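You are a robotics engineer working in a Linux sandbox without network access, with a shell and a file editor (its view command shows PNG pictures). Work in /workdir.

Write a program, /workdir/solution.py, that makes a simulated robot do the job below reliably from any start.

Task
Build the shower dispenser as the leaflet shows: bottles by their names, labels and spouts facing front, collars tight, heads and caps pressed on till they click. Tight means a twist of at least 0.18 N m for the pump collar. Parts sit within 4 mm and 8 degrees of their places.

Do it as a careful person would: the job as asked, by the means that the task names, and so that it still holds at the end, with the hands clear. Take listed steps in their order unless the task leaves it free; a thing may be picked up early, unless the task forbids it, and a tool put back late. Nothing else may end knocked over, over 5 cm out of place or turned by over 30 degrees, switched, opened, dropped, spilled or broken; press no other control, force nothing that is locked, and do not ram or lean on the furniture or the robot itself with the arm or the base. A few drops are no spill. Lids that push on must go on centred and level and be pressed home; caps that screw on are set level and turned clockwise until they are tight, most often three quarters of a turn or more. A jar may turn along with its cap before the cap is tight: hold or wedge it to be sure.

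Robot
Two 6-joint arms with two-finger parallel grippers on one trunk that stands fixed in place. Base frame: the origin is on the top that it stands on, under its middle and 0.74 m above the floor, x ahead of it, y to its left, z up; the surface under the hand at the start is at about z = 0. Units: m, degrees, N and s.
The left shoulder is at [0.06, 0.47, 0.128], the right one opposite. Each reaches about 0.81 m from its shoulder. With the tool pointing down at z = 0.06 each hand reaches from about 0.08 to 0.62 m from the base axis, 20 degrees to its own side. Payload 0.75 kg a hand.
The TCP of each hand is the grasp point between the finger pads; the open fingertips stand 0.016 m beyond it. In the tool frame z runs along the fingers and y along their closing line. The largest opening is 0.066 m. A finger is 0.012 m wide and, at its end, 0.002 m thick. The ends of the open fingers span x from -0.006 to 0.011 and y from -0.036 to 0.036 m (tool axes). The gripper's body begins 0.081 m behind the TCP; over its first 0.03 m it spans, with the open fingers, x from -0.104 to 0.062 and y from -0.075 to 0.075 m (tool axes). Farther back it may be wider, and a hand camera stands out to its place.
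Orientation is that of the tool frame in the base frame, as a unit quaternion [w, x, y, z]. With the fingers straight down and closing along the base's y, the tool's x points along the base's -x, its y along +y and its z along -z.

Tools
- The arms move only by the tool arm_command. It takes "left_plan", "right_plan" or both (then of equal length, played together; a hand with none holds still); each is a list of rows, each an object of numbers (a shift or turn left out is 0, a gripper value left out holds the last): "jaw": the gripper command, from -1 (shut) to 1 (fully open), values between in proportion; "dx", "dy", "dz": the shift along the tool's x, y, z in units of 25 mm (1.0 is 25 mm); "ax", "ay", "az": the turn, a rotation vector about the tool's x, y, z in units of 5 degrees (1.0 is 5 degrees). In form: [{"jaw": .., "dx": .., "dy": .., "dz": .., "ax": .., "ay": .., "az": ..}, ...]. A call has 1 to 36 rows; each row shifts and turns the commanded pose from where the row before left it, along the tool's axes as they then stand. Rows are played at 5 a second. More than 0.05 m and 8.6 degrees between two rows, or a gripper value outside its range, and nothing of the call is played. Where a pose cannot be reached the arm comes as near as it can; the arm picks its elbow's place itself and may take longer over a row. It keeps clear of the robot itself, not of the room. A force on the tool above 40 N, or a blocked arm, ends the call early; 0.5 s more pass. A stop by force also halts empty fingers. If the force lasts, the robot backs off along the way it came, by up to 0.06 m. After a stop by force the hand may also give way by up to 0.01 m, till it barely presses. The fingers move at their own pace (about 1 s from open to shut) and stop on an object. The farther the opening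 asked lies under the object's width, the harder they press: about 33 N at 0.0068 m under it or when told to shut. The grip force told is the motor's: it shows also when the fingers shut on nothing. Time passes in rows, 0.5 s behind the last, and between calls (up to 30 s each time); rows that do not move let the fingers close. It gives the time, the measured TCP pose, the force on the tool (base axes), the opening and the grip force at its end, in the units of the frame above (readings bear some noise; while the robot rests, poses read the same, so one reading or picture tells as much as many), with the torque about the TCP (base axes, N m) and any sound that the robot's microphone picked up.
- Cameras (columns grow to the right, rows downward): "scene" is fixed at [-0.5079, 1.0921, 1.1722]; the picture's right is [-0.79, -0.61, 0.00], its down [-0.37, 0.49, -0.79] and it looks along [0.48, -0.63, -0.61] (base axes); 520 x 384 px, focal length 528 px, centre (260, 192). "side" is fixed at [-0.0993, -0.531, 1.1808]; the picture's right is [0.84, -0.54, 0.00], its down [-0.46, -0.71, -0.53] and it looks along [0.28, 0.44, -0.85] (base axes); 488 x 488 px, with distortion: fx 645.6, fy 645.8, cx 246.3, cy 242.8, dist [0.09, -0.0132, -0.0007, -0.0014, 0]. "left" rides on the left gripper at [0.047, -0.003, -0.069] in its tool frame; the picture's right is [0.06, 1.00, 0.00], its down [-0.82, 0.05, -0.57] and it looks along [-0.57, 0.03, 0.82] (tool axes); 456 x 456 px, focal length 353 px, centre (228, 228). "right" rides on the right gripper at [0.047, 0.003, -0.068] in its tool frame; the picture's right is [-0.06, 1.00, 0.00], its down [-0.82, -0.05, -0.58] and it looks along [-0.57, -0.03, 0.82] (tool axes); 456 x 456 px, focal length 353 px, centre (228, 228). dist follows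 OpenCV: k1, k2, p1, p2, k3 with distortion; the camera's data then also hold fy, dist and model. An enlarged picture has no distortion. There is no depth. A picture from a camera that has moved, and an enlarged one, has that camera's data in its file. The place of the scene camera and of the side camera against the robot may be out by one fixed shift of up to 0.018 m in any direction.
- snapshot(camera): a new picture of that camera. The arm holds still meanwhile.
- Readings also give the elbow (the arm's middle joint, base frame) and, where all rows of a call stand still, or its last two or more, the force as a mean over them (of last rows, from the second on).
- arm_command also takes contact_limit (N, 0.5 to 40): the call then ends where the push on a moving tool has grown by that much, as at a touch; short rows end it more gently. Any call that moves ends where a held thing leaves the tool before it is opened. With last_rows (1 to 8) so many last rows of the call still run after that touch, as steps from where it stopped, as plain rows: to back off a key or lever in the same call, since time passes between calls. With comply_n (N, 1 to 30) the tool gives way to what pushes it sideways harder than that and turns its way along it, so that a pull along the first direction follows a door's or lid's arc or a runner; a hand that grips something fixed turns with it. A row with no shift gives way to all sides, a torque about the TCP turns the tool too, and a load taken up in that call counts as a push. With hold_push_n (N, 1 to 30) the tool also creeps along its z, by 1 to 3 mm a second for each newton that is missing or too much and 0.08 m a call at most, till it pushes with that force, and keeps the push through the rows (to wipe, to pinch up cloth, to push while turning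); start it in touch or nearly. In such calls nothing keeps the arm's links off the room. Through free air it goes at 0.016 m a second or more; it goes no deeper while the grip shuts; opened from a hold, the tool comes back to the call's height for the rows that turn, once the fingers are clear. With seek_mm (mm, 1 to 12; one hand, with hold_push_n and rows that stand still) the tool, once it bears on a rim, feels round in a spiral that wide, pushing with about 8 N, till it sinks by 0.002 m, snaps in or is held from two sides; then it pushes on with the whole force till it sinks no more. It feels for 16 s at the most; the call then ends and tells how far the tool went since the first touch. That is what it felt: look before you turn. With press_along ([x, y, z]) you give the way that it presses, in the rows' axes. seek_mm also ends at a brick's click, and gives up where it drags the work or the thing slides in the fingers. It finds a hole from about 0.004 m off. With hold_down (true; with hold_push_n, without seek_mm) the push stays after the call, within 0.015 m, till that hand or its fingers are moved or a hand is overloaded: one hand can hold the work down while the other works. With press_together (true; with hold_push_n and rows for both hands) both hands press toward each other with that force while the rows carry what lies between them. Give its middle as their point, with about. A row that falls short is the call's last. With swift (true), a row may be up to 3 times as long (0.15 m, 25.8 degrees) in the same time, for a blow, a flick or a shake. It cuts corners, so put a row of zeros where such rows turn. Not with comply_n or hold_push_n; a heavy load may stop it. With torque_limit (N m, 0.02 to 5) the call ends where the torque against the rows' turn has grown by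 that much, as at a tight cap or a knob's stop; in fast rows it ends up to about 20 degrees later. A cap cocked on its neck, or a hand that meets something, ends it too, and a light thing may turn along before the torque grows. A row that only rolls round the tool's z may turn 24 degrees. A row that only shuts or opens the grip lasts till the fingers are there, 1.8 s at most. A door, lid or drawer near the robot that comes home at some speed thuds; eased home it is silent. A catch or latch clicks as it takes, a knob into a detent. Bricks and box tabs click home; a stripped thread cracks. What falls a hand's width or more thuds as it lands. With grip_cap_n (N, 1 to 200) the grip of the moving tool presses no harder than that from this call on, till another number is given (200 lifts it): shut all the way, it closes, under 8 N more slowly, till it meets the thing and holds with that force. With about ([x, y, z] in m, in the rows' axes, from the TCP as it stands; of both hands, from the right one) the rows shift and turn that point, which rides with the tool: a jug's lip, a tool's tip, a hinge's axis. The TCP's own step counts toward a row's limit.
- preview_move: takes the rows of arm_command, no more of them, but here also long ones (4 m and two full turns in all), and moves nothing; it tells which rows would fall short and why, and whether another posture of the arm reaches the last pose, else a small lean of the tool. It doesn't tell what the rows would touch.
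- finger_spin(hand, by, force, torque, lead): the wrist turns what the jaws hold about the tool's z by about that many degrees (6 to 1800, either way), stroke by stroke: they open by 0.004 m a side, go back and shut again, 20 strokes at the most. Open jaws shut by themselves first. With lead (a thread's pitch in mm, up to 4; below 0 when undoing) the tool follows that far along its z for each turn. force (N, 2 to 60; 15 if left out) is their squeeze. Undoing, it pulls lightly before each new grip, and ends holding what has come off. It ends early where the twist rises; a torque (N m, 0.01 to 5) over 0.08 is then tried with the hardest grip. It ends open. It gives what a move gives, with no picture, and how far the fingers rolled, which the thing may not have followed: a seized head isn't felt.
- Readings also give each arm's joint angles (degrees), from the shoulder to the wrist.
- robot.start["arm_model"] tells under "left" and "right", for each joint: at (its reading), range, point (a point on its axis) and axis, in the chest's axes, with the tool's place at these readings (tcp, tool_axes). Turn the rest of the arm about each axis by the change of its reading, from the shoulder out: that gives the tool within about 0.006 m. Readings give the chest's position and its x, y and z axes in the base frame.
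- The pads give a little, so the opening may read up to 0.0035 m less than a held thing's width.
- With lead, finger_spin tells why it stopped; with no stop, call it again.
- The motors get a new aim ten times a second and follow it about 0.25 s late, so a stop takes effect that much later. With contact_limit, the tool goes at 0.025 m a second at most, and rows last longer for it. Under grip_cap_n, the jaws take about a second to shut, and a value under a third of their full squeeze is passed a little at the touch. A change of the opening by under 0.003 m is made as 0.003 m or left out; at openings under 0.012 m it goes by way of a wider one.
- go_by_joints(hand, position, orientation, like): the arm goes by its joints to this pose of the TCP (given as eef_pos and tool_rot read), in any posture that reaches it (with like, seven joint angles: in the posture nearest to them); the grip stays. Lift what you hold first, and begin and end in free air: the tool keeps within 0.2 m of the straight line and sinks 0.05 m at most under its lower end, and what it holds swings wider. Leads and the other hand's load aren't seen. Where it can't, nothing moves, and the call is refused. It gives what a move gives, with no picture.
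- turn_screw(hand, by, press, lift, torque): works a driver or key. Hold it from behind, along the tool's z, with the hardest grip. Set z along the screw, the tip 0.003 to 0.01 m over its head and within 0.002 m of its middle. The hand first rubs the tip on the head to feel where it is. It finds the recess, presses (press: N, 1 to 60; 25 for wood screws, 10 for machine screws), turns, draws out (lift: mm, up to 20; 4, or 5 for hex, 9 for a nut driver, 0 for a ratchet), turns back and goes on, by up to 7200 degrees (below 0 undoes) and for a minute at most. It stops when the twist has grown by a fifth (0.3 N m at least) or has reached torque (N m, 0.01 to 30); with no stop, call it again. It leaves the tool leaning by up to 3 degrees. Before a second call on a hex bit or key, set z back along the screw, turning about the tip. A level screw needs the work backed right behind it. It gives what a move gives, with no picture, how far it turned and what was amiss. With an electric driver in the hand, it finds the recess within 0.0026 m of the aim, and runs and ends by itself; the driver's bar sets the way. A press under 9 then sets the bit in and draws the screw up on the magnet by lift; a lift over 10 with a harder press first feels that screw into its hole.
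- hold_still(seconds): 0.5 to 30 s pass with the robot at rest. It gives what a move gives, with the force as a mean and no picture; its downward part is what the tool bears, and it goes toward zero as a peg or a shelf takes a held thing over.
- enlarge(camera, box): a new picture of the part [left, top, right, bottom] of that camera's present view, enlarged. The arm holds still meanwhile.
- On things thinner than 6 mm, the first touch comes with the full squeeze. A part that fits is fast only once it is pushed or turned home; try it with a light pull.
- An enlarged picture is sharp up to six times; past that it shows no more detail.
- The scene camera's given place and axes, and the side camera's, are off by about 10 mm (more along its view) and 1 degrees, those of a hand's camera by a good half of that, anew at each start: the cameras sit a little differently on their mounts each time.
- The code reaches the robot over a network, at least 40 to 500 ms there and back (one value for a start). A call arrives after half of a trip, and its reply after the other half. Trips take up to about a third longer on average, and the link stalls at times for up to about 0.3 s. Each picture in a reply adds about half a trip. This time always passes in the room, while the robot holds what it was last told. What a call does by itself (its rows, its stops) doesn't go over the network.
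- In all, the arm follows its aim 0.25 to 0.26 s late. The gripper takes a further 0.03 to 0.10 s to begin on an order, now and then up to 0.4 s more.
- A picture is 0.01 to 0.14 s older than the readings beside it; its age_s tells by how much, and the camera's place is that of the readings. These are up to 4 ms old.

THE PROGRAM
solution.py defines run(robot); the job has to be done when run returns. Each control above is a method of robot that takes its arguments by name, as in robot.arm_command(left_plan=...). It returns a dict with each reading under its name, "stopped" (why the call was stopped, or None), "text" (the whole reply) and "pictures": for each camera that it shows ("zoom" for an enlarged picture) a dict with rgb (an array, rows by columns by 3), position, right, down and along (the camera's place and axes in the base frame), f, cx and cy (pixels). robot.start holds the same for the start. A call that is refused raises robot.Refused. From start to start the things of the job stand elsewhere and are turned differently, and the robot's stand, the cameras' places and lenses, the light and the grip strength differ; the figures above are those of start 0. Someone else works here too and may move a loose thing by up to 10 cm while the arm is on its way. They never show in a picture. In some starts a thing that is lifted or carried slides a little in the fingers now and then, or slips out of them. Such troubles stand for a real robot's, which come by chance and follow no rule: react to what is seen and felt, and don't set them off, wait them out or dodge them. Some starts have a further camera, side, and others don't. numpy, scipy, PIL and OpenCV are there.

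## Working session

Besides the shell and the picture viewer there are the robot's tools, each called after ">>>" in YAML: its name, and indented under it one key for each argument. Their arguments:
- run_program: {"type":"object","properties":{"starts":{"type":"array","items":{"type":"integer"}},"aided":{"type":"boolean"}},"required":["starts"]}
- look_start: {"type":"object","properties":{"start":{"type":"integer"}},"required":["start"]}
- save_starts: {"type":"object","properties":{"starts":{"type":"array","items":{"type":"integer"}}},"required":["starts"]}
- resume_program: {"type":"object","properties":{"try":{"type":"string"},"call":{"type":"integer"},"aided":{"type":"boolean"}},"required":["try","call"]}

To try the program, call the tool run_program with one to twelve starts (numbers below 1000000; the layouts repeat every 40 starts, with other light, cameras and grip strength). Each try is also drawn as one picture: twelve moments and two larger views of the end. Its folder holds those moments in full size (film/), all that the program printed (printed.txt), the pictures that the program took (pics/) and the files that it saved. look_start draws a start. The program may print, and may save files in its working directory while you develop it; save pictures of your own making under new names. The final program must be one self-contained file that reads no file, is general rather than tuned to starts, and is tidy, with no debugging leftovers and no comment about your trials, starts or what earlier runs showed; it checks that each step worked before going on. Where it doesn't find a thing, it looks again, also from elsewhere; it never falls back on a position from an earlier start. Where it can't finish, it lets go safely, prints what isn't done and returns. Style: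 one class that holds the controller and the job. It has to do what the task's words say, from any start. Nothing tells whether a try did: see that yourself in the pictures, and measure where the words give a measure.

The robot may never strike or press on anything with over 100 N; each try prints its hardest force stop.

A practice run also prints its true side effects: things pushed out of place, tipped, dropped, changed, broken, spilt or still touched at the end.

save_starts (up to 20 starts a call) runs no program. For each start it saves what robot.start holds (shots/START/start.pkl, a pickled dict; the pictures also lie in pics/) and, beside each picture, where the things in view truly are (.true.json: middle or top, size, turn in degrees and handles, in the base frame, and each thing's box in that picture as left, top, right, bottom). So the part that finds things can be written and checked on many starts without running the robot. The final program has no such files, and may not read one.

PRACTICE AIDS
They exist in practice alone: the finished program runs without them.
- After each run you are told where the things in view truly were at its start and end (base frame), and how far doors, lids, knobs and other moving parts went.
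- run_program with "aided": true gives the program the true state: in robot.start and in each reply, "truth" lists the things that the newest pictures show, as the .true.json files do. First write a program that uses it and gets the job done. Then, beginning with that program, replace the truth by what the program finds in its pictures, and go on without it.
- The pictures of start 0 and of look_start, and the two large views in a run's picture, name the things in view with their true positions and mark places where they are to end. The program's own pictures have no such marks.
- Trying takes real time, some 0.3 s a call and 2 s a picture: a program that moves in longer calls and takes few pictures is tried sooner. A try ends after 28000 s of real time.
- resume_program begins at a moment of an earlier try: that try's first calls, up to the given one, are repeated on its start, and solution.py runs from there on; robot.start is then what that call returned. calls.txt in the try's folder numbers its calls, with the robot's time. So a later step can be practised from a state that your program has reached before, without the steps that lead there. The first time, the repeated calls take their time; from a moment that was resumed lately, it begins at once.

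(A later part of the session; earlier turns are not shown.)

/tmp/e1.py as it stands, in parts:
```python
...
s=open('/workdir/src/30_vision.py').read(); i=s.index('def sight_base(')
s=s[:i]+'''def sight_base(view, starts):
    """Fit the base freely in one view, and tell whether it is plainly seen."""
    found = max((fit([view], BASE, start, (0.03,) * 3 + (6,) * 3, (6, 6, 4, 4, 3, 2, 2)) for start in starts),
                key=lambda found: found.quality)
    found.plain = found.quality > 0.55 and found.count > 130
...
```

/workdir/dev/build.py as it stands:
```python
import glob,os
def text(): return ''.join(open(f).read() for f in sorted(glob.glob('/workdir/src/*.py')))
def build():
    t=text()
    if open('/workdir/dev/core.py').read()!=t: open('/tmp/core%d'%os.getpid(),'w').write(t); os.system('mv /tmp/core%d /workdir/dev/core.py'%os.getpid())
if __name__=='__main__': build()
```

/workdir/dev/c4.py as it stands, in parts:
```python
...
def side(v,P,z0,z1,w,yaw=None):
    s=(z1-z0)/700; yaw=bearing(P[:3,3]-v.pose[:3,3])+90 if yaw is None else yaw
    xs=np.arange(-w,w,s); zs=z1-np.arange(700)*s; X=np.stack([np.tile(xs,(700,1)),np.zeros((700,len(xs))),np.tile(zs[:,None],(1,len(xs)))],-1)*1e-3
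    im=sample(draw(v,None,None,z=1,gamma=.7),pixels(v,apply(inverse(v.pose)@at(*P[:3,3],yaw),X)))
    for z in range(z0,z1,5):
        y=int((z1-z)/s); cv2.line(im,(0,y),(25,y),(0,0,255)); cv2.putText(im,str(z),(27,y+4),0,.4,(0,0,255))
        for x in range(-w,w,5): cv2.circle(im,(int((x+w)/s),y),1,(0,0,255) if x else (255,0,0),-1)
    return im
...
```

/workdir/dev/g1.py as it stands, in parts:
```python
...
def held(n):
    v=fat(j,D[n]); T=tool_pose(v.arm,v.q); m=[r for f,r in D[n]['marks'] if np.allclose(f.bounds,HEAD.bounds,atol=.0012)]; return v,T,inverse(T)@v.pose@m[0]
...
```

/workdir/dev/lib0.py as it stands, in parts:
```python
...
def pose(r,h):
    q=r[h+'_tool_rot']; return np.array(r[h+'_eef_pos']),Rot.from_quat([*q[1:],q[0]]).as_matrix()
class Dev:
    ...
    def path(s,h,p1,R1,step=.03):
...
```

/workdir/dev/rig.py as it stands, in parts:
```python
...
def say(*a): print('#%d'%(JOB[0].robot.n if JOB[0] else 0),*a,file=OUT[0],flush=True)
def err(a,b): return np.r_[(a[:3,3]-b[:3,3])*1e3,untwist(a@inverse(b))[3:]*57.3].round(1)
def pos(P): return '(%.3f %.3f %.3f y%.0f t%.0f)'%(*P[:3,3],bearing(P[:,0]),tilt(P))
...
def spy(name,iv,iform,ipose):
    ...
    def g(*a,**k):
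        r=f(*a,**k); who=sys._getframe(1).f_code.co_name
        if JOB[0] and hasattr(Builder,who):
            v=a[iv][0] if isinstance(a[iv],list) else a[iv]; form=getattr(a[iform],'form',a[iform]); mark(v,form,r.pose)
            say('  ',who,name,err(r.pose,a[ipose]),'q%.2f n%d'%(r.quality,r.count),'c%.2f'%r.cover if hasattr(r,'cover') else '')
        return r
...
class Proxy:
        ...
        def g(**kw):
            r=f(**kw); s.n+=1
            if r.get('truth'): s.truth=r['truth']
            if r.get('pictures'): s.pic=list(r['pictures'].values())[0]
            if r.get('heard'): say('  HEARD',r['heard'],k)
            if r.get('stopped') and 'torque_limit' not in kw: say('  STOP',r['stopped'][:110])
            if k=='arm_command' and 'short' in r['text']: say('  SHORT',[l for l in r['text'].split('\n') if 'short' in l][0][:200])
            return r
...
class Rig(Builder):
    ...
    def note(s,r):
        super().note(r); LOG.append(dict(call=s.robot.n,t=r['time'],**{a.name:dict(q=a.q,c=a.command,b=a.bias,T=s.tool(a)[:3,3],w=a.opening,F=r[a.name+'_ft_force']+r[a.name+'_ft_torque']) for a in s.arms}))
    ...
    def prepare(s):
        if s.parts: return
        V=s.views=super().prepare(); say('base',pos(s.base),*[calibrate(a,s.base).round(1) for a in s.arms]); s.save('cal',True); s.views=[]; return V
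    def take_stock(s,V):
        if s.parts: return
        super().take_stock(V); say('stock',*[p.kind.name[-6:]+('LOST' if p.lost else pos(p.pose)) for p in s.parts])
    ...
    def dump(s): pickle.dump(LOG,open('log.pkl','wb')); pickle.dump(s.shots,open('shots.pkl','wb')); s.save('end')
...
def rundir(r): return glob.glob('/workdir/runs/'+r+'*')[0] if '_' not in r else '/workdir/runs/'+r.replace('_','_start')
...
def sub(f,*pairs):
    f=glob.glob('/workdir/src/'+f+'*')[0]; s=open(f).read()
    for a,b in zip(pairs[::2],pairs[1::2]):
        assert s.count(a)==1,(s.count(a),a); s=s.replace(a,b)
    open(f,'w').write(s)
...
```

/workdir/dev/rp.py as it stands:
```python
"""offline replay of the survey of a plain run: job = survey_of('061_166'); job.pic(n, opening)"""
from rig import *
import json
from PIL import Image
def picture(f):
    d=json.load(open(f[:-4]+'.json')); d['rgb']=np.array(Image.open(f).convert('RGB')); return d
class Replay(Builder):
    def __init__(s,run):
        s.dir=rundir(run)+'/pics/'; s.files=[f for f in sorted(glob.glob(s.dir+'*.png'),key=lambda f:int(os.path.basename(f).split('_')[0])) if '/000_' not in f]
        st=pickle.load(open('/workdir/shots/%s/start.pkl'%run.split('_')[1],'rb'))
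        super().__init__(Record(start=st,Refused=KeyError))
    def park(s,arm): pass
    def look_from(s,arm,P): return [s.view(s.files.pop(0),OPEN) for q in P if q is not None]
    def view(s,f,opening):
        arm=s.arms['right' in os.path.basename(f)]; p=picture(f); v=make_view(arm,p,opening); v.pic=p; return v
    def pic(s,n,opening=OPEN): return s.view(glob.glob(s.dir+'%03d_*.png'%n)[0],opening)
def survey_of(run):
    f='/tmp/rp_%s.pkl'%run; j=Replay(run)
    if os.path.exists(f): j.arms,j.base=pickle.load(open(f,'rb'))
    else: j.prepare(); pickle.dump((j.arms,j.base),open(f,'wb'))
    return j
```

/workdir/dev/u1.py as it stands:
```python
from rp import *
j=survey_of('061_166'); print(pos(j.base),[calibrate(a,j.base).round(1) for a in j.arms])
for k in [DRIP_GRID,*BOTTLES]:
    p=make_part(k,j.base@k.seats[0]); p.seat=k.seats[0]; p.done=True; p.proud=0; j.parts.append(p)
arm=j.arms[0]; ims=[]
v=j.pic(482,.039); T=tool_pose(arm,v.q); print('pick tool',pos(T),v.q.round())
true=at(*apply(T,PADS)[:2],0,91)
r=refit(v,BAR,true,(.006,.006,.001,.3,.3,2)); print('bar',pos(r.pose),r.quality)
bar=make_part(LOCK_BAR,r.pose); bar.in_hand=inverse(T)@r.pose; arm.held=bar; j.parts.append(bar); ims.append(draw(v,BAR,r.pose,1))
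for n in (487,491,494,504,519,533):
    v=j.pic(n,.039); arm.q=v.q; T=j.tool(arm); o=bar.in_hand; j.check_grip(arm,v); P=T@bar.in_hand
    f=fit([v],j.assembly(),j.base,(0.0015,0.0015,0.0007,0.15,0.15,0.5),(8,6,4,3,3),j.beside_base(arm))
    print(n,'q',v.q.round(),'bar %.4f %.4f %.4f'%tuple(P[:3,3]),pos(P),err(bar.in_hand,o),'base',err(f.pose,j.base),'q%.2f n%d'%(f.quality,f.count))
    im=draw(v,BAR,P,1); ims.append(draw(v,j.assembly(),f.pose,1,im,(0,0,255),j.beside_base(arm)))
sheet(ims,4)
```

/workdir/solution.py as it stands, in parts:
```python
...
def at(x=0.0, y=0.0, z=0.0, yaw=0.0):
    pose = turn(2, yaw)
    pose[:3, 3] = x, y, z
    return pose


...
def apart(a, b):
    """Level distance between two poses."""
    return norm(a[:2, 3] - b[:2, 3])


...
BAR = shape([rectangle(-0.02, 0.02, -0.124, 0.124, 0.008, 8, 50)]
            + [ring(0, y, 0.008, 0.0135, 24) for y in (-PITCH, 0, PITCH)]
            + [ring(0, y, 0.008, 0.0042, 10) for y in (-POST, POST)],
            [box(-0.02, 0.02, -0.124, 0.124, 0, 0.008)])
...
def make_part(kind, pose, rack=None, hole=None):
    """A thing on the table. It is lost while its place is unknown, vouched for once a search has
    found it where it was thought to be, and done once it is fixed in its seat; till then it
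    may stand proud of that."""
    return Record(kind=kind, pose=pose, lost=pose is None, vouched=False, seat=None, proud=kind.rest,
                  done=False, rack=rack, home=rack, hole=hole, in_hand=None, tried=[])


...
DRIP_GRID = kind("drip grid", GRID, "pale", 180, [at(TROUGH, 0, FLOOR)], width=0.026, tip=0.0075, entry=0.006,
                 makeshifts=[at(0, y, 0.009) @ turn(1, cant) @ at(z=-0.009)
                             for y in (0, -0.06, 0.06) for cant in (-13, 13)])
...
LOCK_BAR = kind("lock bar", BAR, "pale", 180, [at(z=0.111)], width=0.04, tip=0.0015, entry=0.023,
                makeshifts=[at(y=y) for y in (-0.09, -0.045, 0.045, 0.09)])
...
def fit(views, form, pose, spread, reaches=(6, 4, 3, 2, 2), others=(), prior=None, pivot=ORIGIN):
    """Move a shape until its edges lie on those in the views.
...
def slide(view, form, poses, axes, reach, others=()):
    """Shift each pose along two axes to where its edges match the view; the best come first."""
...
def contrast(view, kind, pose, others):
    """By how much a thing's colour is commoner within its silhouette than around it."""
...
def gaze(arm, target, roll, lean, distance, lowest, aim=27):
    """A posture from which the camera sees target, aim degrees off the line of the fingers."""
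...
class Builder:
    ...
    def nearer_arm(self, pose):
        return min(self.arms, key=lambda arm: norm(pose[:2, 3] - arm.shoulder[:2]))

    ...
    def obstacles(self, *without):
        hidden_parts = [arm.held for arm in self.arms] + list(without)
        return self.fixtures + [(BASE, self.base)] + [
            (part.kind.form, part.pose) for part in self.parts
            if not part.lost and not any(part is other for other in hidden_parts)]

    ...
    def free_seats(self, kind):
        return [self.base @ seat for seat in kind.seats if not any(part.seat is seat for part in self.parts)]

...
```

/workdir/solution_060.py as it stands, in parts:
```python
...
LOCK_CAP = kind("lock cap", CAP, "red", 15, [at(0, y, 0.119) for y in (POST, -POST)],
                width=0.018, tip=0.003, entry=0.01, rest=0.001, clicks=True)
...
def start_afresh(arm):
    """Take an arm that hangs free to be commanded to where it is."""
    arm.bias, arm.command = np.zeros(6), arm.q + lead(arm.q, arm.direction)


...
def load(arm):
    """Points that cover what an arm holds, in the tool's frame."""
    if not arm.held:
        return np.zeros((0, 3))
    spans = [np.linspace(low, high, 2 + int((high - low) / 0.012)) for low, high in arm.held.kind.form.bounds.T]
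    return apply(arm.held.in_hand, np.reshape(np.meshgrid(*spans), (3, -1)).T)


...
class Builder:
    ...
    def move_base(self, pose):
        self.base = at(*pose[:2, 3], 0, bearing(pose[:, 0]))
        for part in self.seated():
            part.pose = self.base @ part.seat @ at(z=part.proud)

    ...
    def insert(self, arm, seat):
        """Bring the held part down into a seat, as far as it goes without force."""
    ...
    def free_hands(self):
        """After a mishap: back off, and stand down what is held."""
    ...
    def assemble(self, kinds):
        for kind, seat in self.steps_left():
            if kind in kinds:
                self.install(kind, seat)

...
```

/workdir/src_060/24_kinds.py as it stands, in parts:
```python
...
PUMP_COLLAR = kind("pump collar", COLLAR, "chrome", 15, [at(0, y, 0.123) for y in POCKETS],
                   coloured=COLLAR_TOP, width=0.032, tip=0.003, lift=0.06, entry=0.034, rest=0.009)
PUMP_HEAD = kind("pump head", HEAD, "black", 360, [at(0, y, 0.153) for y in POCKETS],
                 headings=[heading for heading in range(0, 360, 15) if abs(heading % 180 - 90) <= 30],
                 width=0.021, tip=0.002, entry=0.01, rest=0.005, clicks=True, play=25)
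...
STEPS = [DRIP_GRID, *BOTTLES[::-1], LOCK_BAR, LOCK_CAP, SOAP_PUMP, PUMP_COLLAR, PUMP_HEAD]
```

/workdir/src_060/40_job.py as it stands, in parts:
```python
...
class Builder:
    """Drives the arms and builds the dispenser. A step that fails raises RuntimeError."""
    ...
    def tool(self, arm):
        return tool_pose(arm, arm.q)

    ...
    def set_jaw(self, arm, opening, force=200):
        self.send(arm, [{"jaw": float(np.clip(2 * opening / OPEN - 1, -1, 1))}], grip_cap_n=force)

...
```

View /workdir/view/a.png

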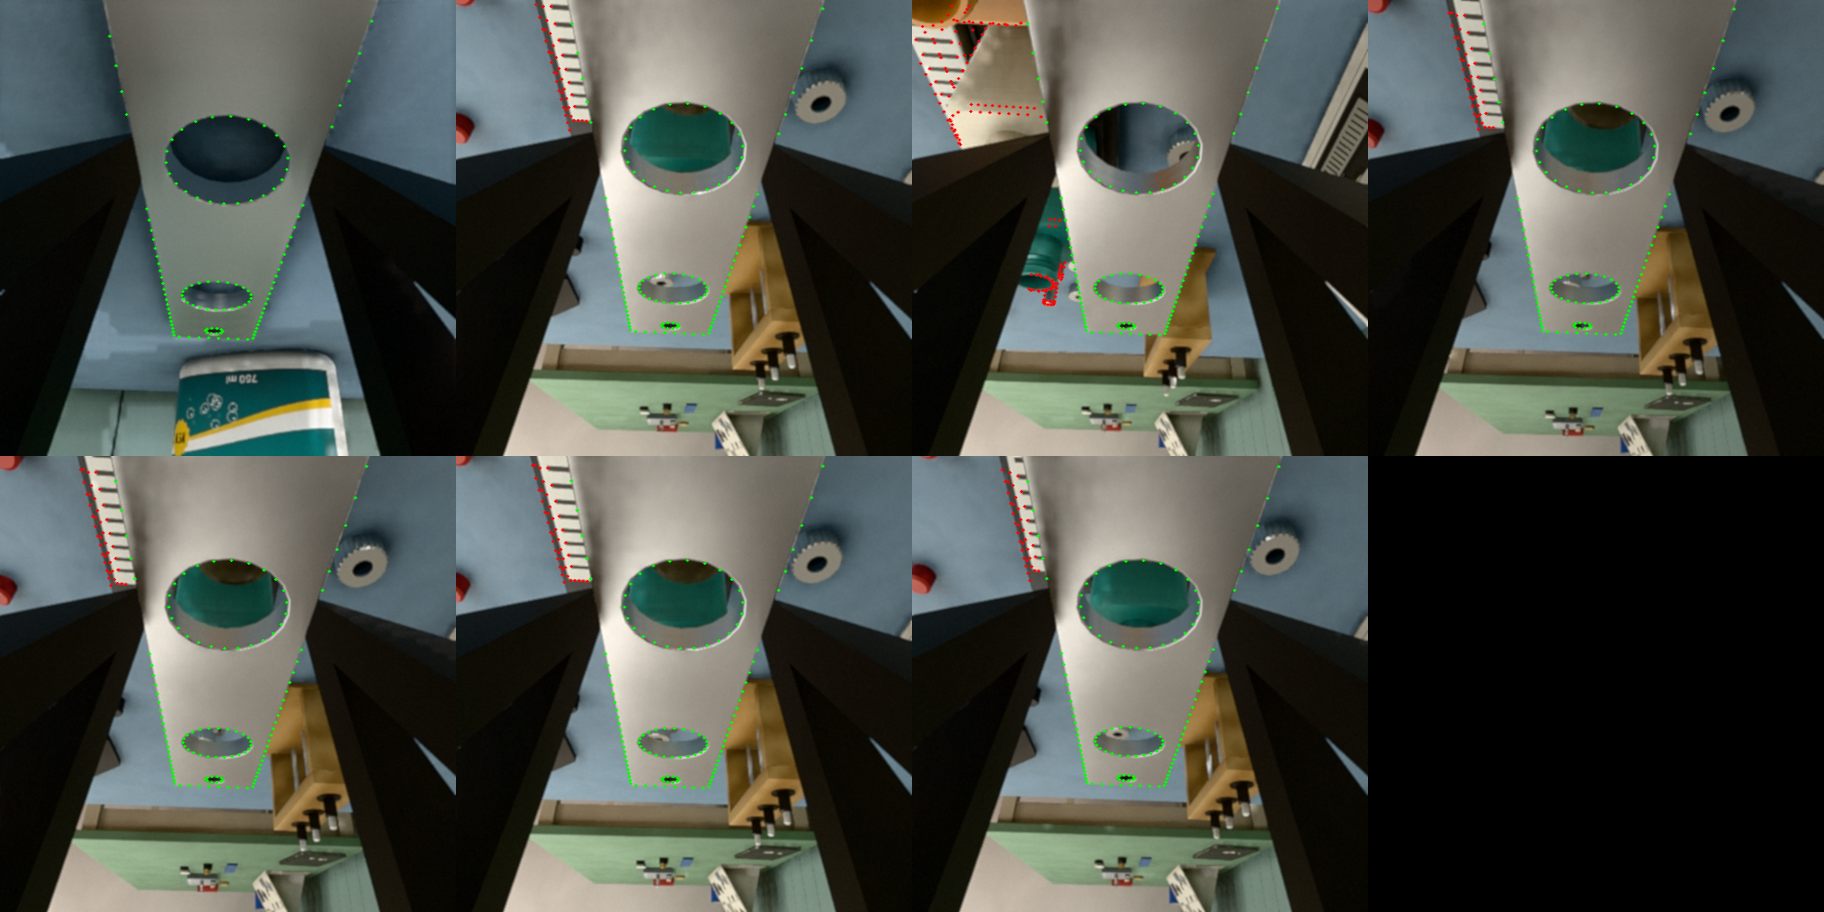

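```bash
cd /workdir/dev
cat > u2.py <<'EOF'
import json,glob,os,sys,numpy as np
for r in sys.argv[1:]:
    d='/workdir/runs/'+r.replace('_','_start'); F=sorted(glob.glob(d+'/pics/*.json'),key=lambda f:int(os.path.basename(f).split('_')[0]))
    out=[]
    for f in F[34:110]:
        p=json.load(open(f))['position']; b=os.path.basename(f); out.append('%s%s(%.0f,%.0f,%.0f)'%(b.split('_')[0],b.split('_')[1][0].upper(),*np.array(p)*100))
    print(r,*out[28:])
EOF
python3 u2.py 054_146 054_147 061_162; grep -l "slipped" ../runs/*/printed.txt ../runs/*/log.txt | tr '\n' ' '; grep -h -B4 "TROUBLE.*slipped" ../runs/04[89]*/log.txt ../runs/05*/log.txt | cut -c1-130 | head -60
```

```text
054_146 274L(40,20,18) 279L(40,20,14) 285L(24,11,29) 289L(24,11,19) 302L(24,11,19) 315L(24,11,17) 321L(24,11,22) 327R(12,0,28) 337L(18,32,13) 339L(18,32,10) 344L(18,32,8) 353L(28,40,35) 355L(12,39,35) 358L(7,23,35) 364L(18,31,14) 366L(18,32,10) 374L(18,32,8) 380L(24,4,25) 383L(28,4,24) 386L(24,2,24) 403L(24,2,20) 408L(24,1,25) 414L(8,0,14) 416L(8,0,10) 421L(8,0,8) 428L(28,13,25) 432L(28,13,23) 444L(28,13,21) 449L(28,13,26) 458R(17,-15,14) 460R(17,-16,10) 465R(17,-16,9) 471R(22,-15,25) 475R(22,-14,23) 488R(22,-14,20) 494R(22,-14,26) 498R(21,-8,25) 524R(34,-19,21) 526R(35,-19,19) 531R(36,-18,16) 536R(22,0,30) 539R(17,-5,30) 542R(22,0,30) 575R(22,0,19) 580R(21,-3,23) 586R(35,-21,24) 588R(35,-21,22) 593R(36,-21,19)
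054_147 254L(44,32,18) 263L(44,32,14) 268L(30,17,29) 272L(37,17,29) 275L(30,17,20) 287L(30,17,17) 292L(30,17,23) 295L(18,5,29) 301L(27,42,14) 304L(27,42,10) 309L(27,42,9) 316L(29,52,35) 318L(14,44,35) 320L(17,28,35) 327L(26,31,13) 329L(26,32,9) 334L(27,32,8) 340L(30,11,23) 343L(35,16,23) 346L(30,11,23) 363L(30,11,19) 368L(30,12,24) 374L(30,21,15) 376L(29,21,11) 382L(29,21,9) 387L(28,18,26) 391L(28,18,24) 403L(28,18,22) 408L(29,18,27) 417R(12,6,14) 419R(12,6,10) 428R(12,6,9) 434R(34,-9,25) 438R(34,-9,23) 449R(34,-9,20) 454R(34,-9,26) 458R(26,-5,25) 485R(34,-20,19) 487R(36,-20,17) 493R(37,-19,15) 498R(26,4,29) 501R(26,-3,29) 504R(26,5,29) 537R(26,5,18) 543R(24,2,22) 549R(37,-27,21) 551R(37,-27,19) 556R(39,-26,17)
061_162 257L(36,17,29) 260L(29,17,19) 272L(29,16,16) 277L(30,17,22) 280L(17,5,29) 287L(47,21,14) 289L(47,21,10) 294L(47,21,9) 301L(50,32,35) 304L(36,25,35) 306L(34,10,36) 312L(47,10,13) 314L(47,11,9) 319L(47,11,8) 325L(29,11,23) 328L(34,16,23) 331L(29,10,23) 346L(29,10,19) 351L(29,11,24) 358L(12,3,14) 360L(12,3,11) 366L(12,3,9) 371L(26,19,25) 375L(26,19,23) 385L(26,19,21) 390L(26,19,26) 394L(26,13,25) 424R(5,8,14) 426R(5,8,11) 432R(5,8,9) 438R(34,-9,25) 442R(34,-9,23) 455R(34,-9,21) 461R(34,-9,26) 467R(40,-20,19) 469R(41,-19,17) 475R(41,-17,15) 480R(26,5,30) 483R(26,-2,29) 487R(26,5,29) 517R(26,5,18) 519R(26,5,29) 530R(26,5,30) 540R(26,5,29) 543R(26,-2,29) 546R(26,5,29) 577R(26,5,18) 582R(24,2,22)
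../runs/034_start3/printed.txt ../runs/042_start46/printed.txt ../runs/048_start61/printed.txt ../runs/050_start73/printed.txt ../runs/051_start73/printed.txt ../runs/054_start144/printed.txt ../runs/054_start146/printed.txt ../runs/054_start147/printed.txt ../runs/061_start162/printed.txt ../runs/061_start166/printed.txt ../runs/034_start3/log.txt ../runs/042_start46/log.txt ../runs/048_start61/log.txt ../runs/050_start73/log.txt ../runs/051_start73/log.txt #266    still_there examine [ 0.1 -0.8 -0.8 -0.2  0.  -0. ] q0.95 n132 c0.99
#268    still_there examine [ 0.3  0.  -0.4 -0.1  0.   0. ] q0.95 n132 c0.99
#273    take refit [ 0.3 -0.1 -0.3 -0.1 -0.  -0.1] q0.90 n124 
#275   STOP stopped in row 7 (left hand): the held thing left the tool; the commanded pose is now the measured one
#275  TROUBLE the lock bar slipped out of the fingers
--
#268    still_there examine [ 0.3 -0.1 -0.1  0.  -0.1  0. ] q0.93 n131 c0.99
#273    take refit [ 0.   0.5 -0.1  0.   0.   0.1] q0.98 n97 
#277   HEARD thud arm_command
#277   STOP stopped in row 8 (left hand): the held thing left the tool; the commanded pose is now the measured one
#277  TROUBLE the lock bar slipped out of the fingers
--
#177    still_there examine [ 0.5  0.1 -0.2  0.1 -0.1  0.9] q0.54 n154 c0.97
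#179    still_there examine [-0.1 -0.  -1.1 -0.2 -0.1  2. ] q0.55 n150 c0.97
#184    take refit [ 0.3  0.2 -0.1 -0.1 -0.1 -0.8] q0.79 n81 
#186   STOP stopped in row 8 (left hand): the held thing left the tool; the commanded pose is now the measured one
#186  TROUBLE the conditioner bottle slipped out of the fingers
```

```bash
cd /workdir/dev && python3 - <<'EOF'
from rig import sub
sub('32','''def room_around(form, pose, others):''','''def lodged(views, kind, pose, others):
    """Fit a large part that has dropped into its seat, or lies on top of it a little to one side."""
    poses = [pose @ at(z=rise, yaw=yaw) for rise in (0, kind.entry) for yaw in range(-20, 21, 2)]
    starts = [start for view in views for start in slide(view, kind.form, poses, np.eye(3)[:2], 0.04, others)[:5]]
    return max((fit(views, kind.form, start, (0.004,) * 3 + (2,) * 3, (10, 7, 5, 4, 3, 3), others)
                for start in [pose] + starts), key=lambda found: found.quality * found.count**0.5)


def room_around(form, pose, others):''')
sub('40','''    def search(self, part):
''','''    def search_seat(self, part, others):
        """The pose of a part that has dropped onto the nearest of its seats, and the views that show it."""
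        kind = part.kind
        if part.pose is not None and kind.seats and kind.colour:
            seat = min(self.free_seats(kind), key=lambda seat: apart(seat, part.pose)) @ at(z=kind.rest)
            arm, (match, away) = self.nearer_arm(seat), (perched, 0.17) if kind.rest else (lodged, 0.28)
            views = self.look_from(arm, [gaze(arm, seat[:3, 3], roll, 0, away, 0.24) for roll in (-70, 0, 70)])
            found = match(views, kind, seat, others)
            if found.quality > 0.5 and np.median([contrast(view, kind, found.pose, others) for view in views]) > 0.3:
                return [found.pose], views
        raise RuntimeError(f"the {kind.name} is not to be seen")

    def search(self, part):
''','''        else:
            raise RuntimeError(f"the {thing.kind.name} is not to be seen")
''','''        else:
            poses, views = self.search_seat(thing, others)
''')
EOF
python3 lint.py; cat ../runs/059*/solution.py; ls ../runs/055_start148/*.ck ../runs/051_start*/*.ck | xargs -n1 | sed 's/..\/runs\///' | tr '\n' ' ' | cut -c1-1500
cat > u3.py <<'EOF'
from rp import *
j=survey_of('061_166')
for k in [DRIP_GRID,*BOTTLES]:
    p=make_part(k,j.base@k.seats[0]); p.seat=k.seats[0]; p.done=True; p.proud=0; j.parts.append(p)
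V=[j.pic(n) for n in (543,546,548)]; O=j.obstacles(); t=time.time()
f=lodged(V,LOCK_BAR,j.base@LOCK_BAR.seats[0],O); print(pos(f.pose),f.pose[:3,3],f.quality,f.count,[contrast(v,LOCK_BAR,f.pose,O) for v in V],time.time()-t)
for k in [DRIP_GRID,*BOTTLES]:
    p=[p for p in j.parts if p.kind is k][0]; O=j.obstacles(p)+[(BAR,f.pose)]; g=lodged(V,k,p.pose,O); print(k.name,err(g.pose,p.pose),'%.2f'%g.quality,g.count,np.round([contrast(v,k,g.pose,O) for v in V],2))
EOF
python3 u3.py
```

```text
unused globals []
unknown attrs [] unused methods []
unused locals spot {'score'}
unused locals tool {'self'}
lines 2066 long [(1479, 117)]
import sys; sys.path.insert(0,'/workdir/dev')
import rig
from rig import *
def bad_insert(j,arm,seat):
    j.hover(arm,seat); p=arm.held; j.fixtures.append((PUMP,p.home.pose@p.hole)); raise RuntimeError('injected')
Rig.insert=bad_insert
Rig.build=lambda j: j.assemble([SOAP_PUMP])
def run(robot):
    rig.run(robot, ck=('055_148',479), then=Rig.work)
051_start125/1055.ck 051_start125/1127.ck 051_start125/124.ck 051_start125/169.ck 051_start125/210.ck 051_start125/256.ck 051_start125/315.ck 051_start125/378.ck 051_start125/443.ck 051_start125/505.ck 051_start125/563.ck 051_start125/617.ck 051_start125/740.ck 051_start125/86.ck 051_start125/861.ck 051_start125/985.ck 051_start125/cal.ck 051_start125/end.ck 051_start127/1025.ck 051_start127/1091.ck 051_start127/137.ck 051_start127/178.ck 051_start127/225.ck 051_start127/274.ck 051_start127/320.ck 051_start127/378.ck 051_start127/419.ck 051_start127/476.ck 051_start127/533.ck 051_start127/592.ck 051_start127/710.ck 051_start127/837.ck 051_start127/95.ck 051_start127/954.ck 051_start127/cal.ck 051_start127/end.ck 051_start128/1038.ck 051_start128/1110.ck 051_start128/119.ck 051_start128/159.ck 051_start128/201.ck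 051_start128/249.ck 051_start128/296.ck 051_start128/358.ck 051_start128/424.ck 051_start128/483.ck 051_start128/538.ck 051_start128/593.ck 051_start128/721.ck 051_start128/80.ck 051_start128/841.ck 051_start128/968.ck 051_start128/cal.ck 051_start128/end.ck 051_start129/1037.ck 051_start129/1107.ck 051_start129/119.ck 051_start129/163.ck 051_start129/203.ck 051_start129/249.ck 051_start129/296.ck 051_start129/355.ck 051_start129/415.ck 051_start129/471.ck 051_start129/529.ck 051_start129/586.ck 051_start129/711.ck 051_start129/80.ck 051_start129/845.ck 051_start129/967.ck 051_start129/cal.ck 051_start129/end.ck 051_start61/1014.ck 051_start61/1086.ck 051_start61/1151
(0.313 -0.040 0.134 y-0 t0) [ 0.3127 -0.0396  0.134 ] 0.9946714031971581 563 [np.float64(0.9222212357954546), np.float64(0.9019181540266799), np.float64(0.9111869039688905)] 3.976231575012207
drip grid [-0.1 -0.7  0.4  0.   0.6  0.1] 1.00 311 [ 0.73  0.74 -0.04]
shampoo bottle [-0.8 -0.6  2.   0.2  0.7 -1.6] 0.76 130 [0.51 0.95 0.9 ]
conditioner bottle [-1.7  0.3  2.5  0.7  0.9 -1. ] 0.67 137 [0.86 0.61 0.6 ]
shower gel bottle [-0.8  0.5  2.6  0.2  0.2  2.5] 0.76 109 [0.92 0.7  0.93]
```

```bash
cd /workdir/dev && python3 - <<'EOF'
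from rig import sub
sub('40','''            found = match(views, kind, seat, others)
            if found.quality > 0.5 and np.median([contrast(view, kind, found.pose, others) for view in views]) > 0.3:
''','''            found = match(views, kind, seat, others)
            covers = [contrast(view, kind, found.pose, others) for view in views]
            if found.quality > 0.5 and np.median(covers) > 0.3:
''')
EOF
python3 lint.py
cat > u4.py <<'EOF'
from rp import *
j=Replay('061_166'); V=j.prepare(); j.read_label=lambda *a: None; j.scan=lambda: V; j.take_stock(V)
for p in j.parts:
    if p.kind in [DRIP_GRID,*BOTTLES]: p.seat=p.kind.seats[0]; p.done=True; p.proud=0; p.lost=False
    if p.kind is LOCK_BAR: p.pose=at(.303,-.051,.156); p.lost=True
j.move_base(j.base); print([p.kind.name[-6:]+('LOST' if p.lost else pos(p.pose)) for p in j.parts])
j.arms[1].parked=True; j.arms[0].parked=False
d=dict(arms=j.arms,fixtures=j.fixtures,base=j.base,parts=j.parts,sounds=[],views=[],n=490,reading={})
pickle.dump(d,open(rundir('061_166')+'/490.ck','wb'))
EOF
python3 u4.py
cat > ../solution.py <<'EOF'
import sys; sys.path.insert(0,'/workdir/dev')
import rig
from rig import *
def go(j):
    j.note(j.robot.start)
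    for a in j.arms: start_afresh(a)
    j.free_hands(); j.assemble([LOCK_BAR, LOCK_CAP])
def run(robot):
    rig.run(robot, ck=('061_166',490), then=go)
EOF
```

```text
unused globals []
unknown attrs [] unused methods []
unused locals spot {'score'}
unused locals tool {'self'}
lines 2067 long []
['eaflet(0.483 -0.030 0.000 y7 t28)', 'p rack(0.413 -0.374 0.000 y178 t0)', 'pump(0.415 -0.325 0.011 y178 t0)', 'pump(0.413 -0.375 0.011 y178 t0)', 'pump(0.411 -0.424 0.011 y178 t0)', 'bottle(0.303 -0.122 0.022 y0 t0)', 'bottle(0.303 0.022 0.022 y0 t0)', 'bottle(0.303 -0.050 0.022 y0 t0)', 'ck barLOST', 'p grid(0.247 -0.050 0.022 y0 t0)', 'collar(0.298 -0.324 -0.000 y-0 t0)', 'collar(0.289 -0.412 -0.000 y0 t0)', 'collar(0.395 -0.137 0.000 y0 t0)', 'p head(0.177 -0.246 -0.000 y-153 t0)', 'p head(0.190 -0.340 0.000 y7 t0)', 'p head(0.112 -0.338 0.000 y41 t0)', 'ck cap(0.136 -0.182 -0.000 y0 t0)', 'ck cap(0.183 -0.082 -0.000 y0 t0)']
```

>>> resume_program:
  try: "061_start166"
  call: 490

```text
start 166: the program ran to its end; ended at 1187 s after 238 calls; force stops 0; side effects: none; picture: runs/063_start166/film.png
truly, at the start (base frame, m): lock bar middle [0.393, 0.443, 0.004], turned 1.0 degrees; drip grid middle [0.153, 0.288, 0.007], turned -25.0 degrees; shampoo dispenser bottle middle [0.334, 0.151, 0.056], turned 90.0 degrees; soap pump middle [0.411, -0.326, 0.074], turned -92.0 degrees; conditioner dispenser bottle middle [0.338, 0.275, 0.056], turned -73.0 degrees; soap pump middle [0.409, -0.375, 0.074], turned -92.0 degrees; shower gel dispenser bottle middle [0.387, 0.041, 0.056], turned -2.0 degrees; soap pump middle [0.408, -0.425, 0.074], turned -92.0 degrees; pump collar middle [0.392, -0.137, 0.008], turned -100.0 degrees; pump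 head middle [0.187, -0.239, 0.009], turned 117.0 degrees; pump collar middle [0.295, -0.324, 0.008], turned -103.0 degrees; pump head middle [0.173, -0.342, 0.009], turned -83.0 degrees; pump collar middle [0.287, -0.414, 0.008], turned 100.0 degrees; pump head middle [0.098, -0.347, 0.009], turned -50.0 degrees; lock cap middle [0.18, -0.082, 0.008], turned -128.0 degrees; lock cap middle [0.134, -0.182, 0.008], turned 30.0 degrees
truly, at the end (base frame, m): lock bar middle [0.3, -0.051, 0.115], turned -90.0 degrees; drip grid middle [0.244, -0.051, 0.029], turned -90.0 degrees; shampoo dispenser bottle middle [0.301, 0.021, 0.078], turned -89.0 degrees; soap pump middle [0.411, -0.326, 0.074], turned -92.0 degrees; conditioner dispenser bottle middle [0.3, -0.051, 0.078], turned -90.0 degrees; soap pump middle [0.409, -0.375, 0.074], turned -92.0 degrees; shower gel dispenser bottle middle [0.3, -0.122, 0.078], turned -90.0 degrees; soap pump middle [0.408, -0.425, 0.074], turned -92.0 degrees; pump collar middle [0.392, -0.137, 0.008], turned -100.0 degrees; pump head middle [0.187, -0.239, 0.009], turned 117.0 degrees; pump collar middle [0.295, -0.324, 0.008], turned -103.0 degrees; pump head middle [0.173, -0.342, 0.009], turned -83.0 degrees; pump collar middle [0.287, -0.414, 0.008], turned 100.0 degrees; pump head middle [0.098, -0.347, 0.009], turned -50.0 degrees; lock cap middle [0.3, 0.063, 0.127], turned -97.0 degrees; lock cap middle [0.3, -0.163, 0.127], turned 120.0 degrees
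DONE
```

```bash
cd /workdir && grep -vE "still_there|grip \[" runs/063_start166/log.txt | cut -c1-150 | head -24; cp -r src src_063
cat > solution.py <<'EOF'
import sys; sys.path.insert(0,'/workdir/dev')
import rig
from rig import *
todo=[DRIP_GRID,LOCK_BAR,LOCK_CAP,PUMP_COLLAR,PUMP_HEAD]
def aim(j,arm,seat,base):
    k=arm.held.kind
    if any(k is t for t in todo):
        todo[:]=[t for t in todo if t is not k]; p=arm.held; say('INJECT drop',k.name)
        arm.held=None; j.set_jaw(arm,k.width+.008); p.pose,p.lost=j.tool(arm)@p.in_hand,True
        raise RuntimeError('injected slip')
    return Builder.aim(j,arm,seat,base)
Rig.aim=aim
def seat(j,part,others):
    say(' SEAT search'); return Builder.search_seat(j,part,others)
Rig.search_seat=seat
for n in ('lodged',): rig.spy(n,0,1,2)
def go(j):
    for k in STEPS:
        try: j.assemble([k])
        except RuntimeError as e: say('GAVE UP',e); print('GAVE UP',e)
def run(robot):
    rig.run(robot, ck=('051_129',80), then=go)
EOF
```

```text
#492 INSTALL lock bar 0.00 t792
#492  SEARCH lock bar
#502    OVERHANG 0.020
#502    OVERHANG -0.110
#502    OVERHANG 0.104
#502    OVERHANG -0.032
#502    OVERHANG 0.108
#502    OVERHANG -0.068
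#502    OVERHANG -0.068
#502    OVERHANG 0.026
#502    OVERHANG -0.044
#502    OVERHANG -0.070
#502    OVERHANG 0.040
#502    OVERHANG -0.036
#502    OVERHANG 0.040
#502    OVERHANG -0.036
#502    OVERHANG 0.030
#502    OVERHANG -0.042
#502    OVERHANG 0.024
#502    OVERHANG -0.050
#502    OVERHANG 0.022
#502    OVERHANG -0.050
#546    OVERHANG -0.028
#546    OVERHANG -0.016
```

>>> resume_program:
  try: "051_start129"
  call: 80

```text
start 129: the program ran to its end; ended at 2973 s after 1799 calls; force stops 0; side effects: none; picture: runs/064_start129/film.png
truly, at the start (base frame, m): lock bar middle [0.464, 0.321, 0.004], turned -95.0 degrees; drip grid middle [0.244, 0.269, 0.007], turned 49.0 degrees; shampoo dispenser bottle middle [0.365, 0.311, 0.056], turned 21.0 degrees; soap pump middle [0.42, -0.273, 0.074], turned -97.0 degrees; conditioner dispenser bottle middle [0.378, 0.474, 0.056], turned -52.0 degrees; soap pump middle [0.414, -0.323, 0.074], turned -97.0 degrees; shower gel dispenser bottle middle [0.455, 0.11, 0.056], turned -81.0 degrees; soap pump middle [0.408, -0.372, 0.074], turned -97.0 degrees; pump collar middle [0.168, -0.09, 0.008], turned -134.0 degrees; pump head middle [0.142, -0.164, 0.009], turned 120.0 degrees; pump collar middle [0.297, -0.17, 0.008], turned -53.0 degrees; pump head middle [0.214, -0.227, 0.009], turned -85.0 degrees; pump collar middle [0.297, -0.294, 0.008], turned -85.0 degrees; pump head middle [0.302, -0.228, 0.009], turned -96.0 degrees; lock cap middle [0.153, -0.003, 0.008], turned -28.0 degrees; lock cap middle [0.192, -0.041, 0.008], turned -97.0 degrees
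truly, at the end (base frame, m): lock bar middle [0.299, 0.0, 0.115], turned 90.0 degrees; drip grid middle [0.245, 0.001, 0.029], turned -90.0 degrees; shampoo dispenser bottle middle [0.301, 0.073, 0.078], turned -90.0 degrees; soap pump middle [0.3, 0.073, 0.1], turned -89.0 degrees; conditioner dispenser bottle middle [0.3, 0.0, 0.078], turned -91.0 degrees; soap pump middle [0.302, 0.002, 0.1], turned -60.0 degrees; shower gel dispenser bottle middle [0.299, -0.073, 0.078], turned -90.0 degrees; soap pump middle [0.301, -0.073, 0.1], turned -89.0 degrees; pump collar middle [0.301, 0.073, 0.14], turned -157.0 degrees; pump head middle [0.284, 0.073, 0.167], turned -90.0 degrees; pump collar middle [0.297, -0.17, 0.008], turned -53.0 degrees; pump head middle [0.214, -0.227, 0.009], turned -85.0 degrees; pump collar middle [0.297, -0.294, 0.008], turned -85.0 degrees; pump head middle [0.302, -0.228, 0.009], turned -96.0 degrees; lock cap middle [0.3, 0.113, 0.127], turned 90.0 degrees; lock cap middle [0.3, -0.113, 0.127], turned 160.0 degrees
Trying again: injected slip
Trying again: injected slip
Trying again: injected slip
Trying again: injected slip
Trying again: the fingers did not close on the middle of the pump collar
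Trying again: the pump collar slipped out of the fingers
Trying again: the fingers met something over the pump collar
GAVE UP the fingers met something over the pump collar
Trying again: injected slip
Trying again: the pump head is not to be seen
Trying again: the pump head is not to be seen
Trying again: the pump head is not to be seen
GAVE UP the pump head is not to be seen
DONE
```

```bash
cd /workdir; grep -vE "OVERHANG|stroke" runs/064_start129/log.txt | awk '/INJECT/{n=14} /INSTALL pump collar/{c=1} n>0&&!c{print; n--} c{print}' | cut -c1-140 | head -150
```

```text
#103 INJECT drop drip grid
#104  TROUBLE injected slip
#106  SEARCH drip grid
#154  SEAT search
#164    search_seat lodged [ 0.1 -0.5  0.7 -0.  -0.7  0. ] q0.91 n463 
#164  found (0.242 0.002 0.023 y0 t1)
#169  plan right 0 0 0.94 [ 70  36  72  -3  71 -19] 
#173    still_there examine [-0.3  0.2 -0.6 -0.2 -0.  -0. ] q0.88 n110 c0.75
#175    still_there examine [ 0.1  0.2 -0.2  0.   0.1  0. ] q0.96 n110 c0.92
#180    take refit [-0.1  0.1  0.   0.   0.1 -0.1] q0.94 n101 
#185    grip [ 0.2 -0.2  0.1 -0.1 -0.2 -0. ] q0.87 w0.0248 
#188    sight_dispenser fit [ 0.1  0.3 -0.2  0.   0.  -0. ] q0.91 n74 
#191    grip [-0.4  0.1 -0.  -0.1  0.2 -0. ] q0.92 w0.0248 
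#203    lower [-0.5 -0.5 11.7] -> [ 0.2  1.   1.5  0.2 -0.1 -0.1] 
#366 INJECT drop lock bar
#367  TROUBLE injected slip
#369  SEARCH lock bar
#417  SEAT search
#427    search_seat lodged [-1.3  0.9  0.2 -0.  -0.6  0.5] q0.94 n442 
#427  found (0.297 0.003 0.111 y0 t1)
#432  plan right 0 10 0.13 [ 63  30  66   2  74 -28] 
#436    still_there examine [ 0.2 -0.4 -0.8  0.2  0.1  0.2] q0.80 n96 c0.99
#438    still_there examine [ 0.   0.1 -0.4  0.1  0.1  0.1] q0.93 n94 c0.87
#443    take refit [-0.1  0.1  0.1 -0.   0.1 -0.4] q0.94 n78 
#448    grip [-0.2 -0.1 -0.1 -0.1 -0.   0. ] q0.84 w0.0392 
#451    sight_dispenser fit [-0.2  0.9 -0.8 -0.  -0.1  0.7] q0.57 n171 
#451    sight_dispenser refit [-0.2  1.  -0.9  0.  -0.   0.8] q0.57 n173 
#454    grip [-0.3  0.3 -0.2 -0.1 -0.1 -0. ] q0.83 w0.0392 
#499 INJECT drop lock cap
#500  TROUBLE injected slip
#502  SEARCH lock cap
#550  SEAT search
#560    search_seat perched [-0.4 -0.6 -0.1 -1.9  0.  -0. ] q0.76 n164 
#560  found (0.297 0.115 0.120 y0 t2)
#562  plan left 90 -10 0.90 [-59  10  95   6  68 118] 
#566    still_there examine [ 0.2 -0.3 -0.7  0.   0.  -0. ] q0.76 n44 c0.98
#568    still_there examine [-0.4 -0.1 -0.2  0.   0.  -0. ] q0.74 n44 c0.98
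#573    take refit [ 0.2 -0.2  0.3 -0.   0.  -0. ] q0.81 n23 
#578    grip [ 0.   0.3 -1.  -0.1  0.2 -0.1] q0.90 w0.0172 
#579    sight_dispenser fit [ 0.1  0.5  0.9  0.  -0.2 -0.1] q0.60 n247 
#582    grip [ 0.2 -0.1 -0.5 -0.   0.1 -0.1] q0.81 w0.0168 
#582    aim refit [-1.   0.1  0.   0.  -0.   0. ] q0.60 n20 
#849 INSTALL pump collar 0.07 t1334
#854  plan left 210 10 0.12 [-79  43  63   1  63 -21] 
#858    still_there examine [-0.  -1.1  0.1  0.   0.  -0. ] q0.60 n48 c0.99
#860    still_there examine [-0.1 -0.1 -0.2  0.   0.   0. ] q0.98 n48 c0.99
#866    take refit [ 0.4 -0.1 -0.  -0.  -0.   0. ] q0.95 n40 
#871    grip [ 0.3  0.3 -0.  -0.  -0.1  0. ] q0.91 w0.0304 
#872    sight_dispenser fit [ 0.9 -1.7 -1.1 -0.1 -0.3 -0.6] q0.64 n468 
#874 INJECT drop pump collar
#875  TROUBLE injected slip
#877  SEARCH pump collar
#884  found (0.565 -0.145 -0.000 y0 t0)
#889  plan right 0 40 2.05 [ 21  48  64  42  60 -88] 
#893    still_there examine [-10.5   3.2   0.1  -0.   -0.    0. ] q0.28 n48 c0.55
#893  SEARCH pump collar
#944  SEAT search
#951    search_seat perched [  8.3   9.5  -2.2  49.2 -25.4   1.2] q0.58 n56 
#951  found (0.306 -0.061 0.130 y-10 t55)
#953  plan right 330 -20 0.63 [ 58   3 110   6  32  -9] 
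#957    still_there examine [-0.8 -2.  -2.7 -0.  -0.  -0. ] q0.39 n20 c0.07
#957  SEARCH pump collar
#1008  SEAT search
#1015    search_seat perched [ -0.1   9.1 -15.9  37.8  -2.   -0.8] q0.64 n57 
#1015  found (0.297 -0.061 0.116 y-1 t38)
#1017  plan right 180 20 1.96 [ 56  12  95   8  57 144] 
#1022    still_there examine [ 2.6  1.6  1.  -0.   0.   0. ] q0.45 n17 c0.85
#1024    still_there examine [ 0.   0.3 -0.1 -0.  -0.  -0. ] q0.47 n15 c0.92
#1030  TROUBLE the fingers did not close on the middle of the pump collar
#1032  SEARCH pump collar
#1083  SEAT search
#1090    search_seat perched [-14.3  -9.9  24.3   0.4  64.8  -0.1] q0.58 n128 
#1090  found (0.283 -0.080 0.156 y-0 t65)
#1092  plan right 315 20 1.07 [ 42  35  64  43 107   9] 
#1096    still_there examine [  5.8   5.  -10.4  -0.    0.    0. ] q0.50 n48 c0.42
#1096  SEARCH pump collar
#1147  SEAT search
#1154    search_seat perched [ -2.1  -6.4 -13.2 -15.6  14.    1.5] q0.55 n49 
#1154  found (0.295 -0.077 0.119 y-1 t21)
#1159  plan left 345 -10 3.15 [ -56   40   51  -31   76 -129] 
#1163    still_there examine [ 0.2  0.9 -0.4 -0.  -0.   0. ] q0.36 n23 c0.75
#1165    still_there examine [-1.2  3.9 -0.8 -0.  -0.   0. ] q0.51 n23 c0.75
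#1170    take refit [-3.3  0.8  0.4 -0.  -0.1  0. ] q0.43 n17 
#1171  TROUBLE the pump collar slipped out of the fingers
#1173  SEARCH pump collar
#1227  SEAT search
#1234    search_seat perched [ -3.   -5.4 -15.5 -24.4   3.7  -0.8] q0.58 n51 
#1234  found (0.294 -0.076 0.116 y-2 t25)
#1239  plan left 165 0 3.07 [-61  35  58 -19  66  49] 
#1243    still_there examine [ 6.8  3.8 -2.1 -0.   0.  -0. ] q0.52 n21 c0.26
#1245    still_there examine [ 0.7  2.4 -1.  -0.   0.  -0. ] q0.56 n26 c0.31
#1249    settle BLOCKED [ 1.1 -0.8  6.4 -0.8 -0.2  0.4]
#1249  TROUBLE the fingers met something over the pump collar
#1253  plan left 210 10 2.88 [-60  28  74 -22  49   9] 
#1257    still_there examine [-2.6  3.5 -1.1 -0.  -0.   0. ] q0.44 n30 c0.35
#1257  SEARCH pump collar
#1321  SEAT search
#1331    search_seat perched [ -1.7  -0.6  29.4  -0.1 -68.8   0.1] q0.57 n144 
#1331  found (0.296 -0.071 0.161 y-0 t69)
#1336  plan left 45 0 0.84 [-86  43  60  67  82 125] 
#1341    still_there examine [-0.9 -6.5 -1.5  0.   0.   0. ] q0.35 n48 c0.45
#1341  SEARCH pump collar
#1406  SEAT search
#1416    search_seat perched [ -2.7  -4.8 -16.3 -20.7   1.2  -0.1] q0.60 n48 
#1416  found (0.295 -0.075 0.116 y-0 t21)
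#1421  plan left 345 -10 3.33 [ -59   31   69  -25   57 -125] 
#1425    still_there examine [ 5.7 -6.1  2.3  0.   0.  -0. ] q0.37 n19 c0.96
#1430  plan right 15 20 1.73 [ 57  25  72   2  87 -46] 
#1434    still_there examine [-5.7  6.3 -2.  -0.  -0.   0. ] q0.54 n17 c0.75
#1439  plan left 165 0 3.59 [-62  37  55 -14  70  45] 
#1443    still_there examine [-0.1  0.2 -0.3 -0.  -0.   0. ] q0.40 n18 c0.26
#1443  SEARCH pump collar
#1507  SEAT search
#1517    search_seat perched [ -2.1  -5.9 -16.  -26.2  -0.1   0.1] q0.58 n45 
#1517  found (0.295 -0.076 0.116 y-0 t26)
#1522  plan left 345 0 3.14 [ -61   32   66  -16   59 -132] 
#1526    still_there examine [ 3.1  0.2 -0.4 -0.   0.  -0. ] q0.49 n24 c0.98
#1528    still_there examine [-0.1 -0.4 -0.6 -0.  -0.   0. ] q0.53 n24 c0.98
#1532    settle BLOCKED [-0.4 -0.3  6.7 -0.6 -0.1  0. ]
#1532  TROUBLE the fingers met something over the pump collar
#1532 GAVE UP the fingers met something over the pump collar
#1532 INSTALL pump head 0.07 t2399
#1534  plan left 300 30 1.41 [-77  52  52 -27  56  54] 
#1539    still_there examine [-1.2 -1.9 -0.2 -0.  -0.   0.4] q0.87 n70 c0.92
#1541    still_there examine [ 0.1  0.6  0.1 -0.1 -0.  -0.2] q0.72 n79 c0.84
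#1546    take refit [ 0.6 -0.5  0.1 -0.  -0.   4.3] q0.83 n60 
#1551    grip [-2.1 -0.8  1.8 -1.5 -0.8 -3.2] q0.82 w0.0196 SLID
#1554    sight_dispenser fit [ 0.3  0.7 -0.6 -0.2  0.  -0.4] q0.60 n172 
#1554    sight_dispenser refit [ 0.2  0.8 -0.6 -0.1  0.  -0.4] q0.46 n172 
#1556 INJECT drop pump head
#1557  TROUBLE injected slip
#1559  SEARCH pump head
#1566  found (0.359 -0.002 0.000 y114 t0)
#1571  plan right 300 30 1.61 [  48   51   55   28   80 -103] 
#1575    still_there examine [-10.8   4.2   0.8  -0.   -0.   -8.7] q0.27 n70 c0.66
#1575  SEARCH pump head
#1636  SEAT search
#1643    search_seat perched [ -2.9   6.6 -10.5 -22.   -4.6  -0.7] q0.43 n163 
#1643  TROUBLE the pump head is not to be seen
#1645  SEARCH pump head
#1709  SEAT search
#1716    search_seat perched [ -6.6  11.6 -10.9  -6.2   7.2  -1.3] q0.39 n189 
#1716  TROUBLE the pump head is not to be seen
#1718  SEARCH pump head
#1782  SEAT search
#1789    search_seat perched [ -5.8  11.6 -12.1  -5.9   4.   -0.9] q0.39 n196 
#1789  TROUBLE the pump head is not to be seen
#1791  SEARCH pump head
#1865  SEAT search
#1875    search_seat perched [-11.4   1.7 -11.6   1.4  -3.6  -2.6] q0.37 n199 
```

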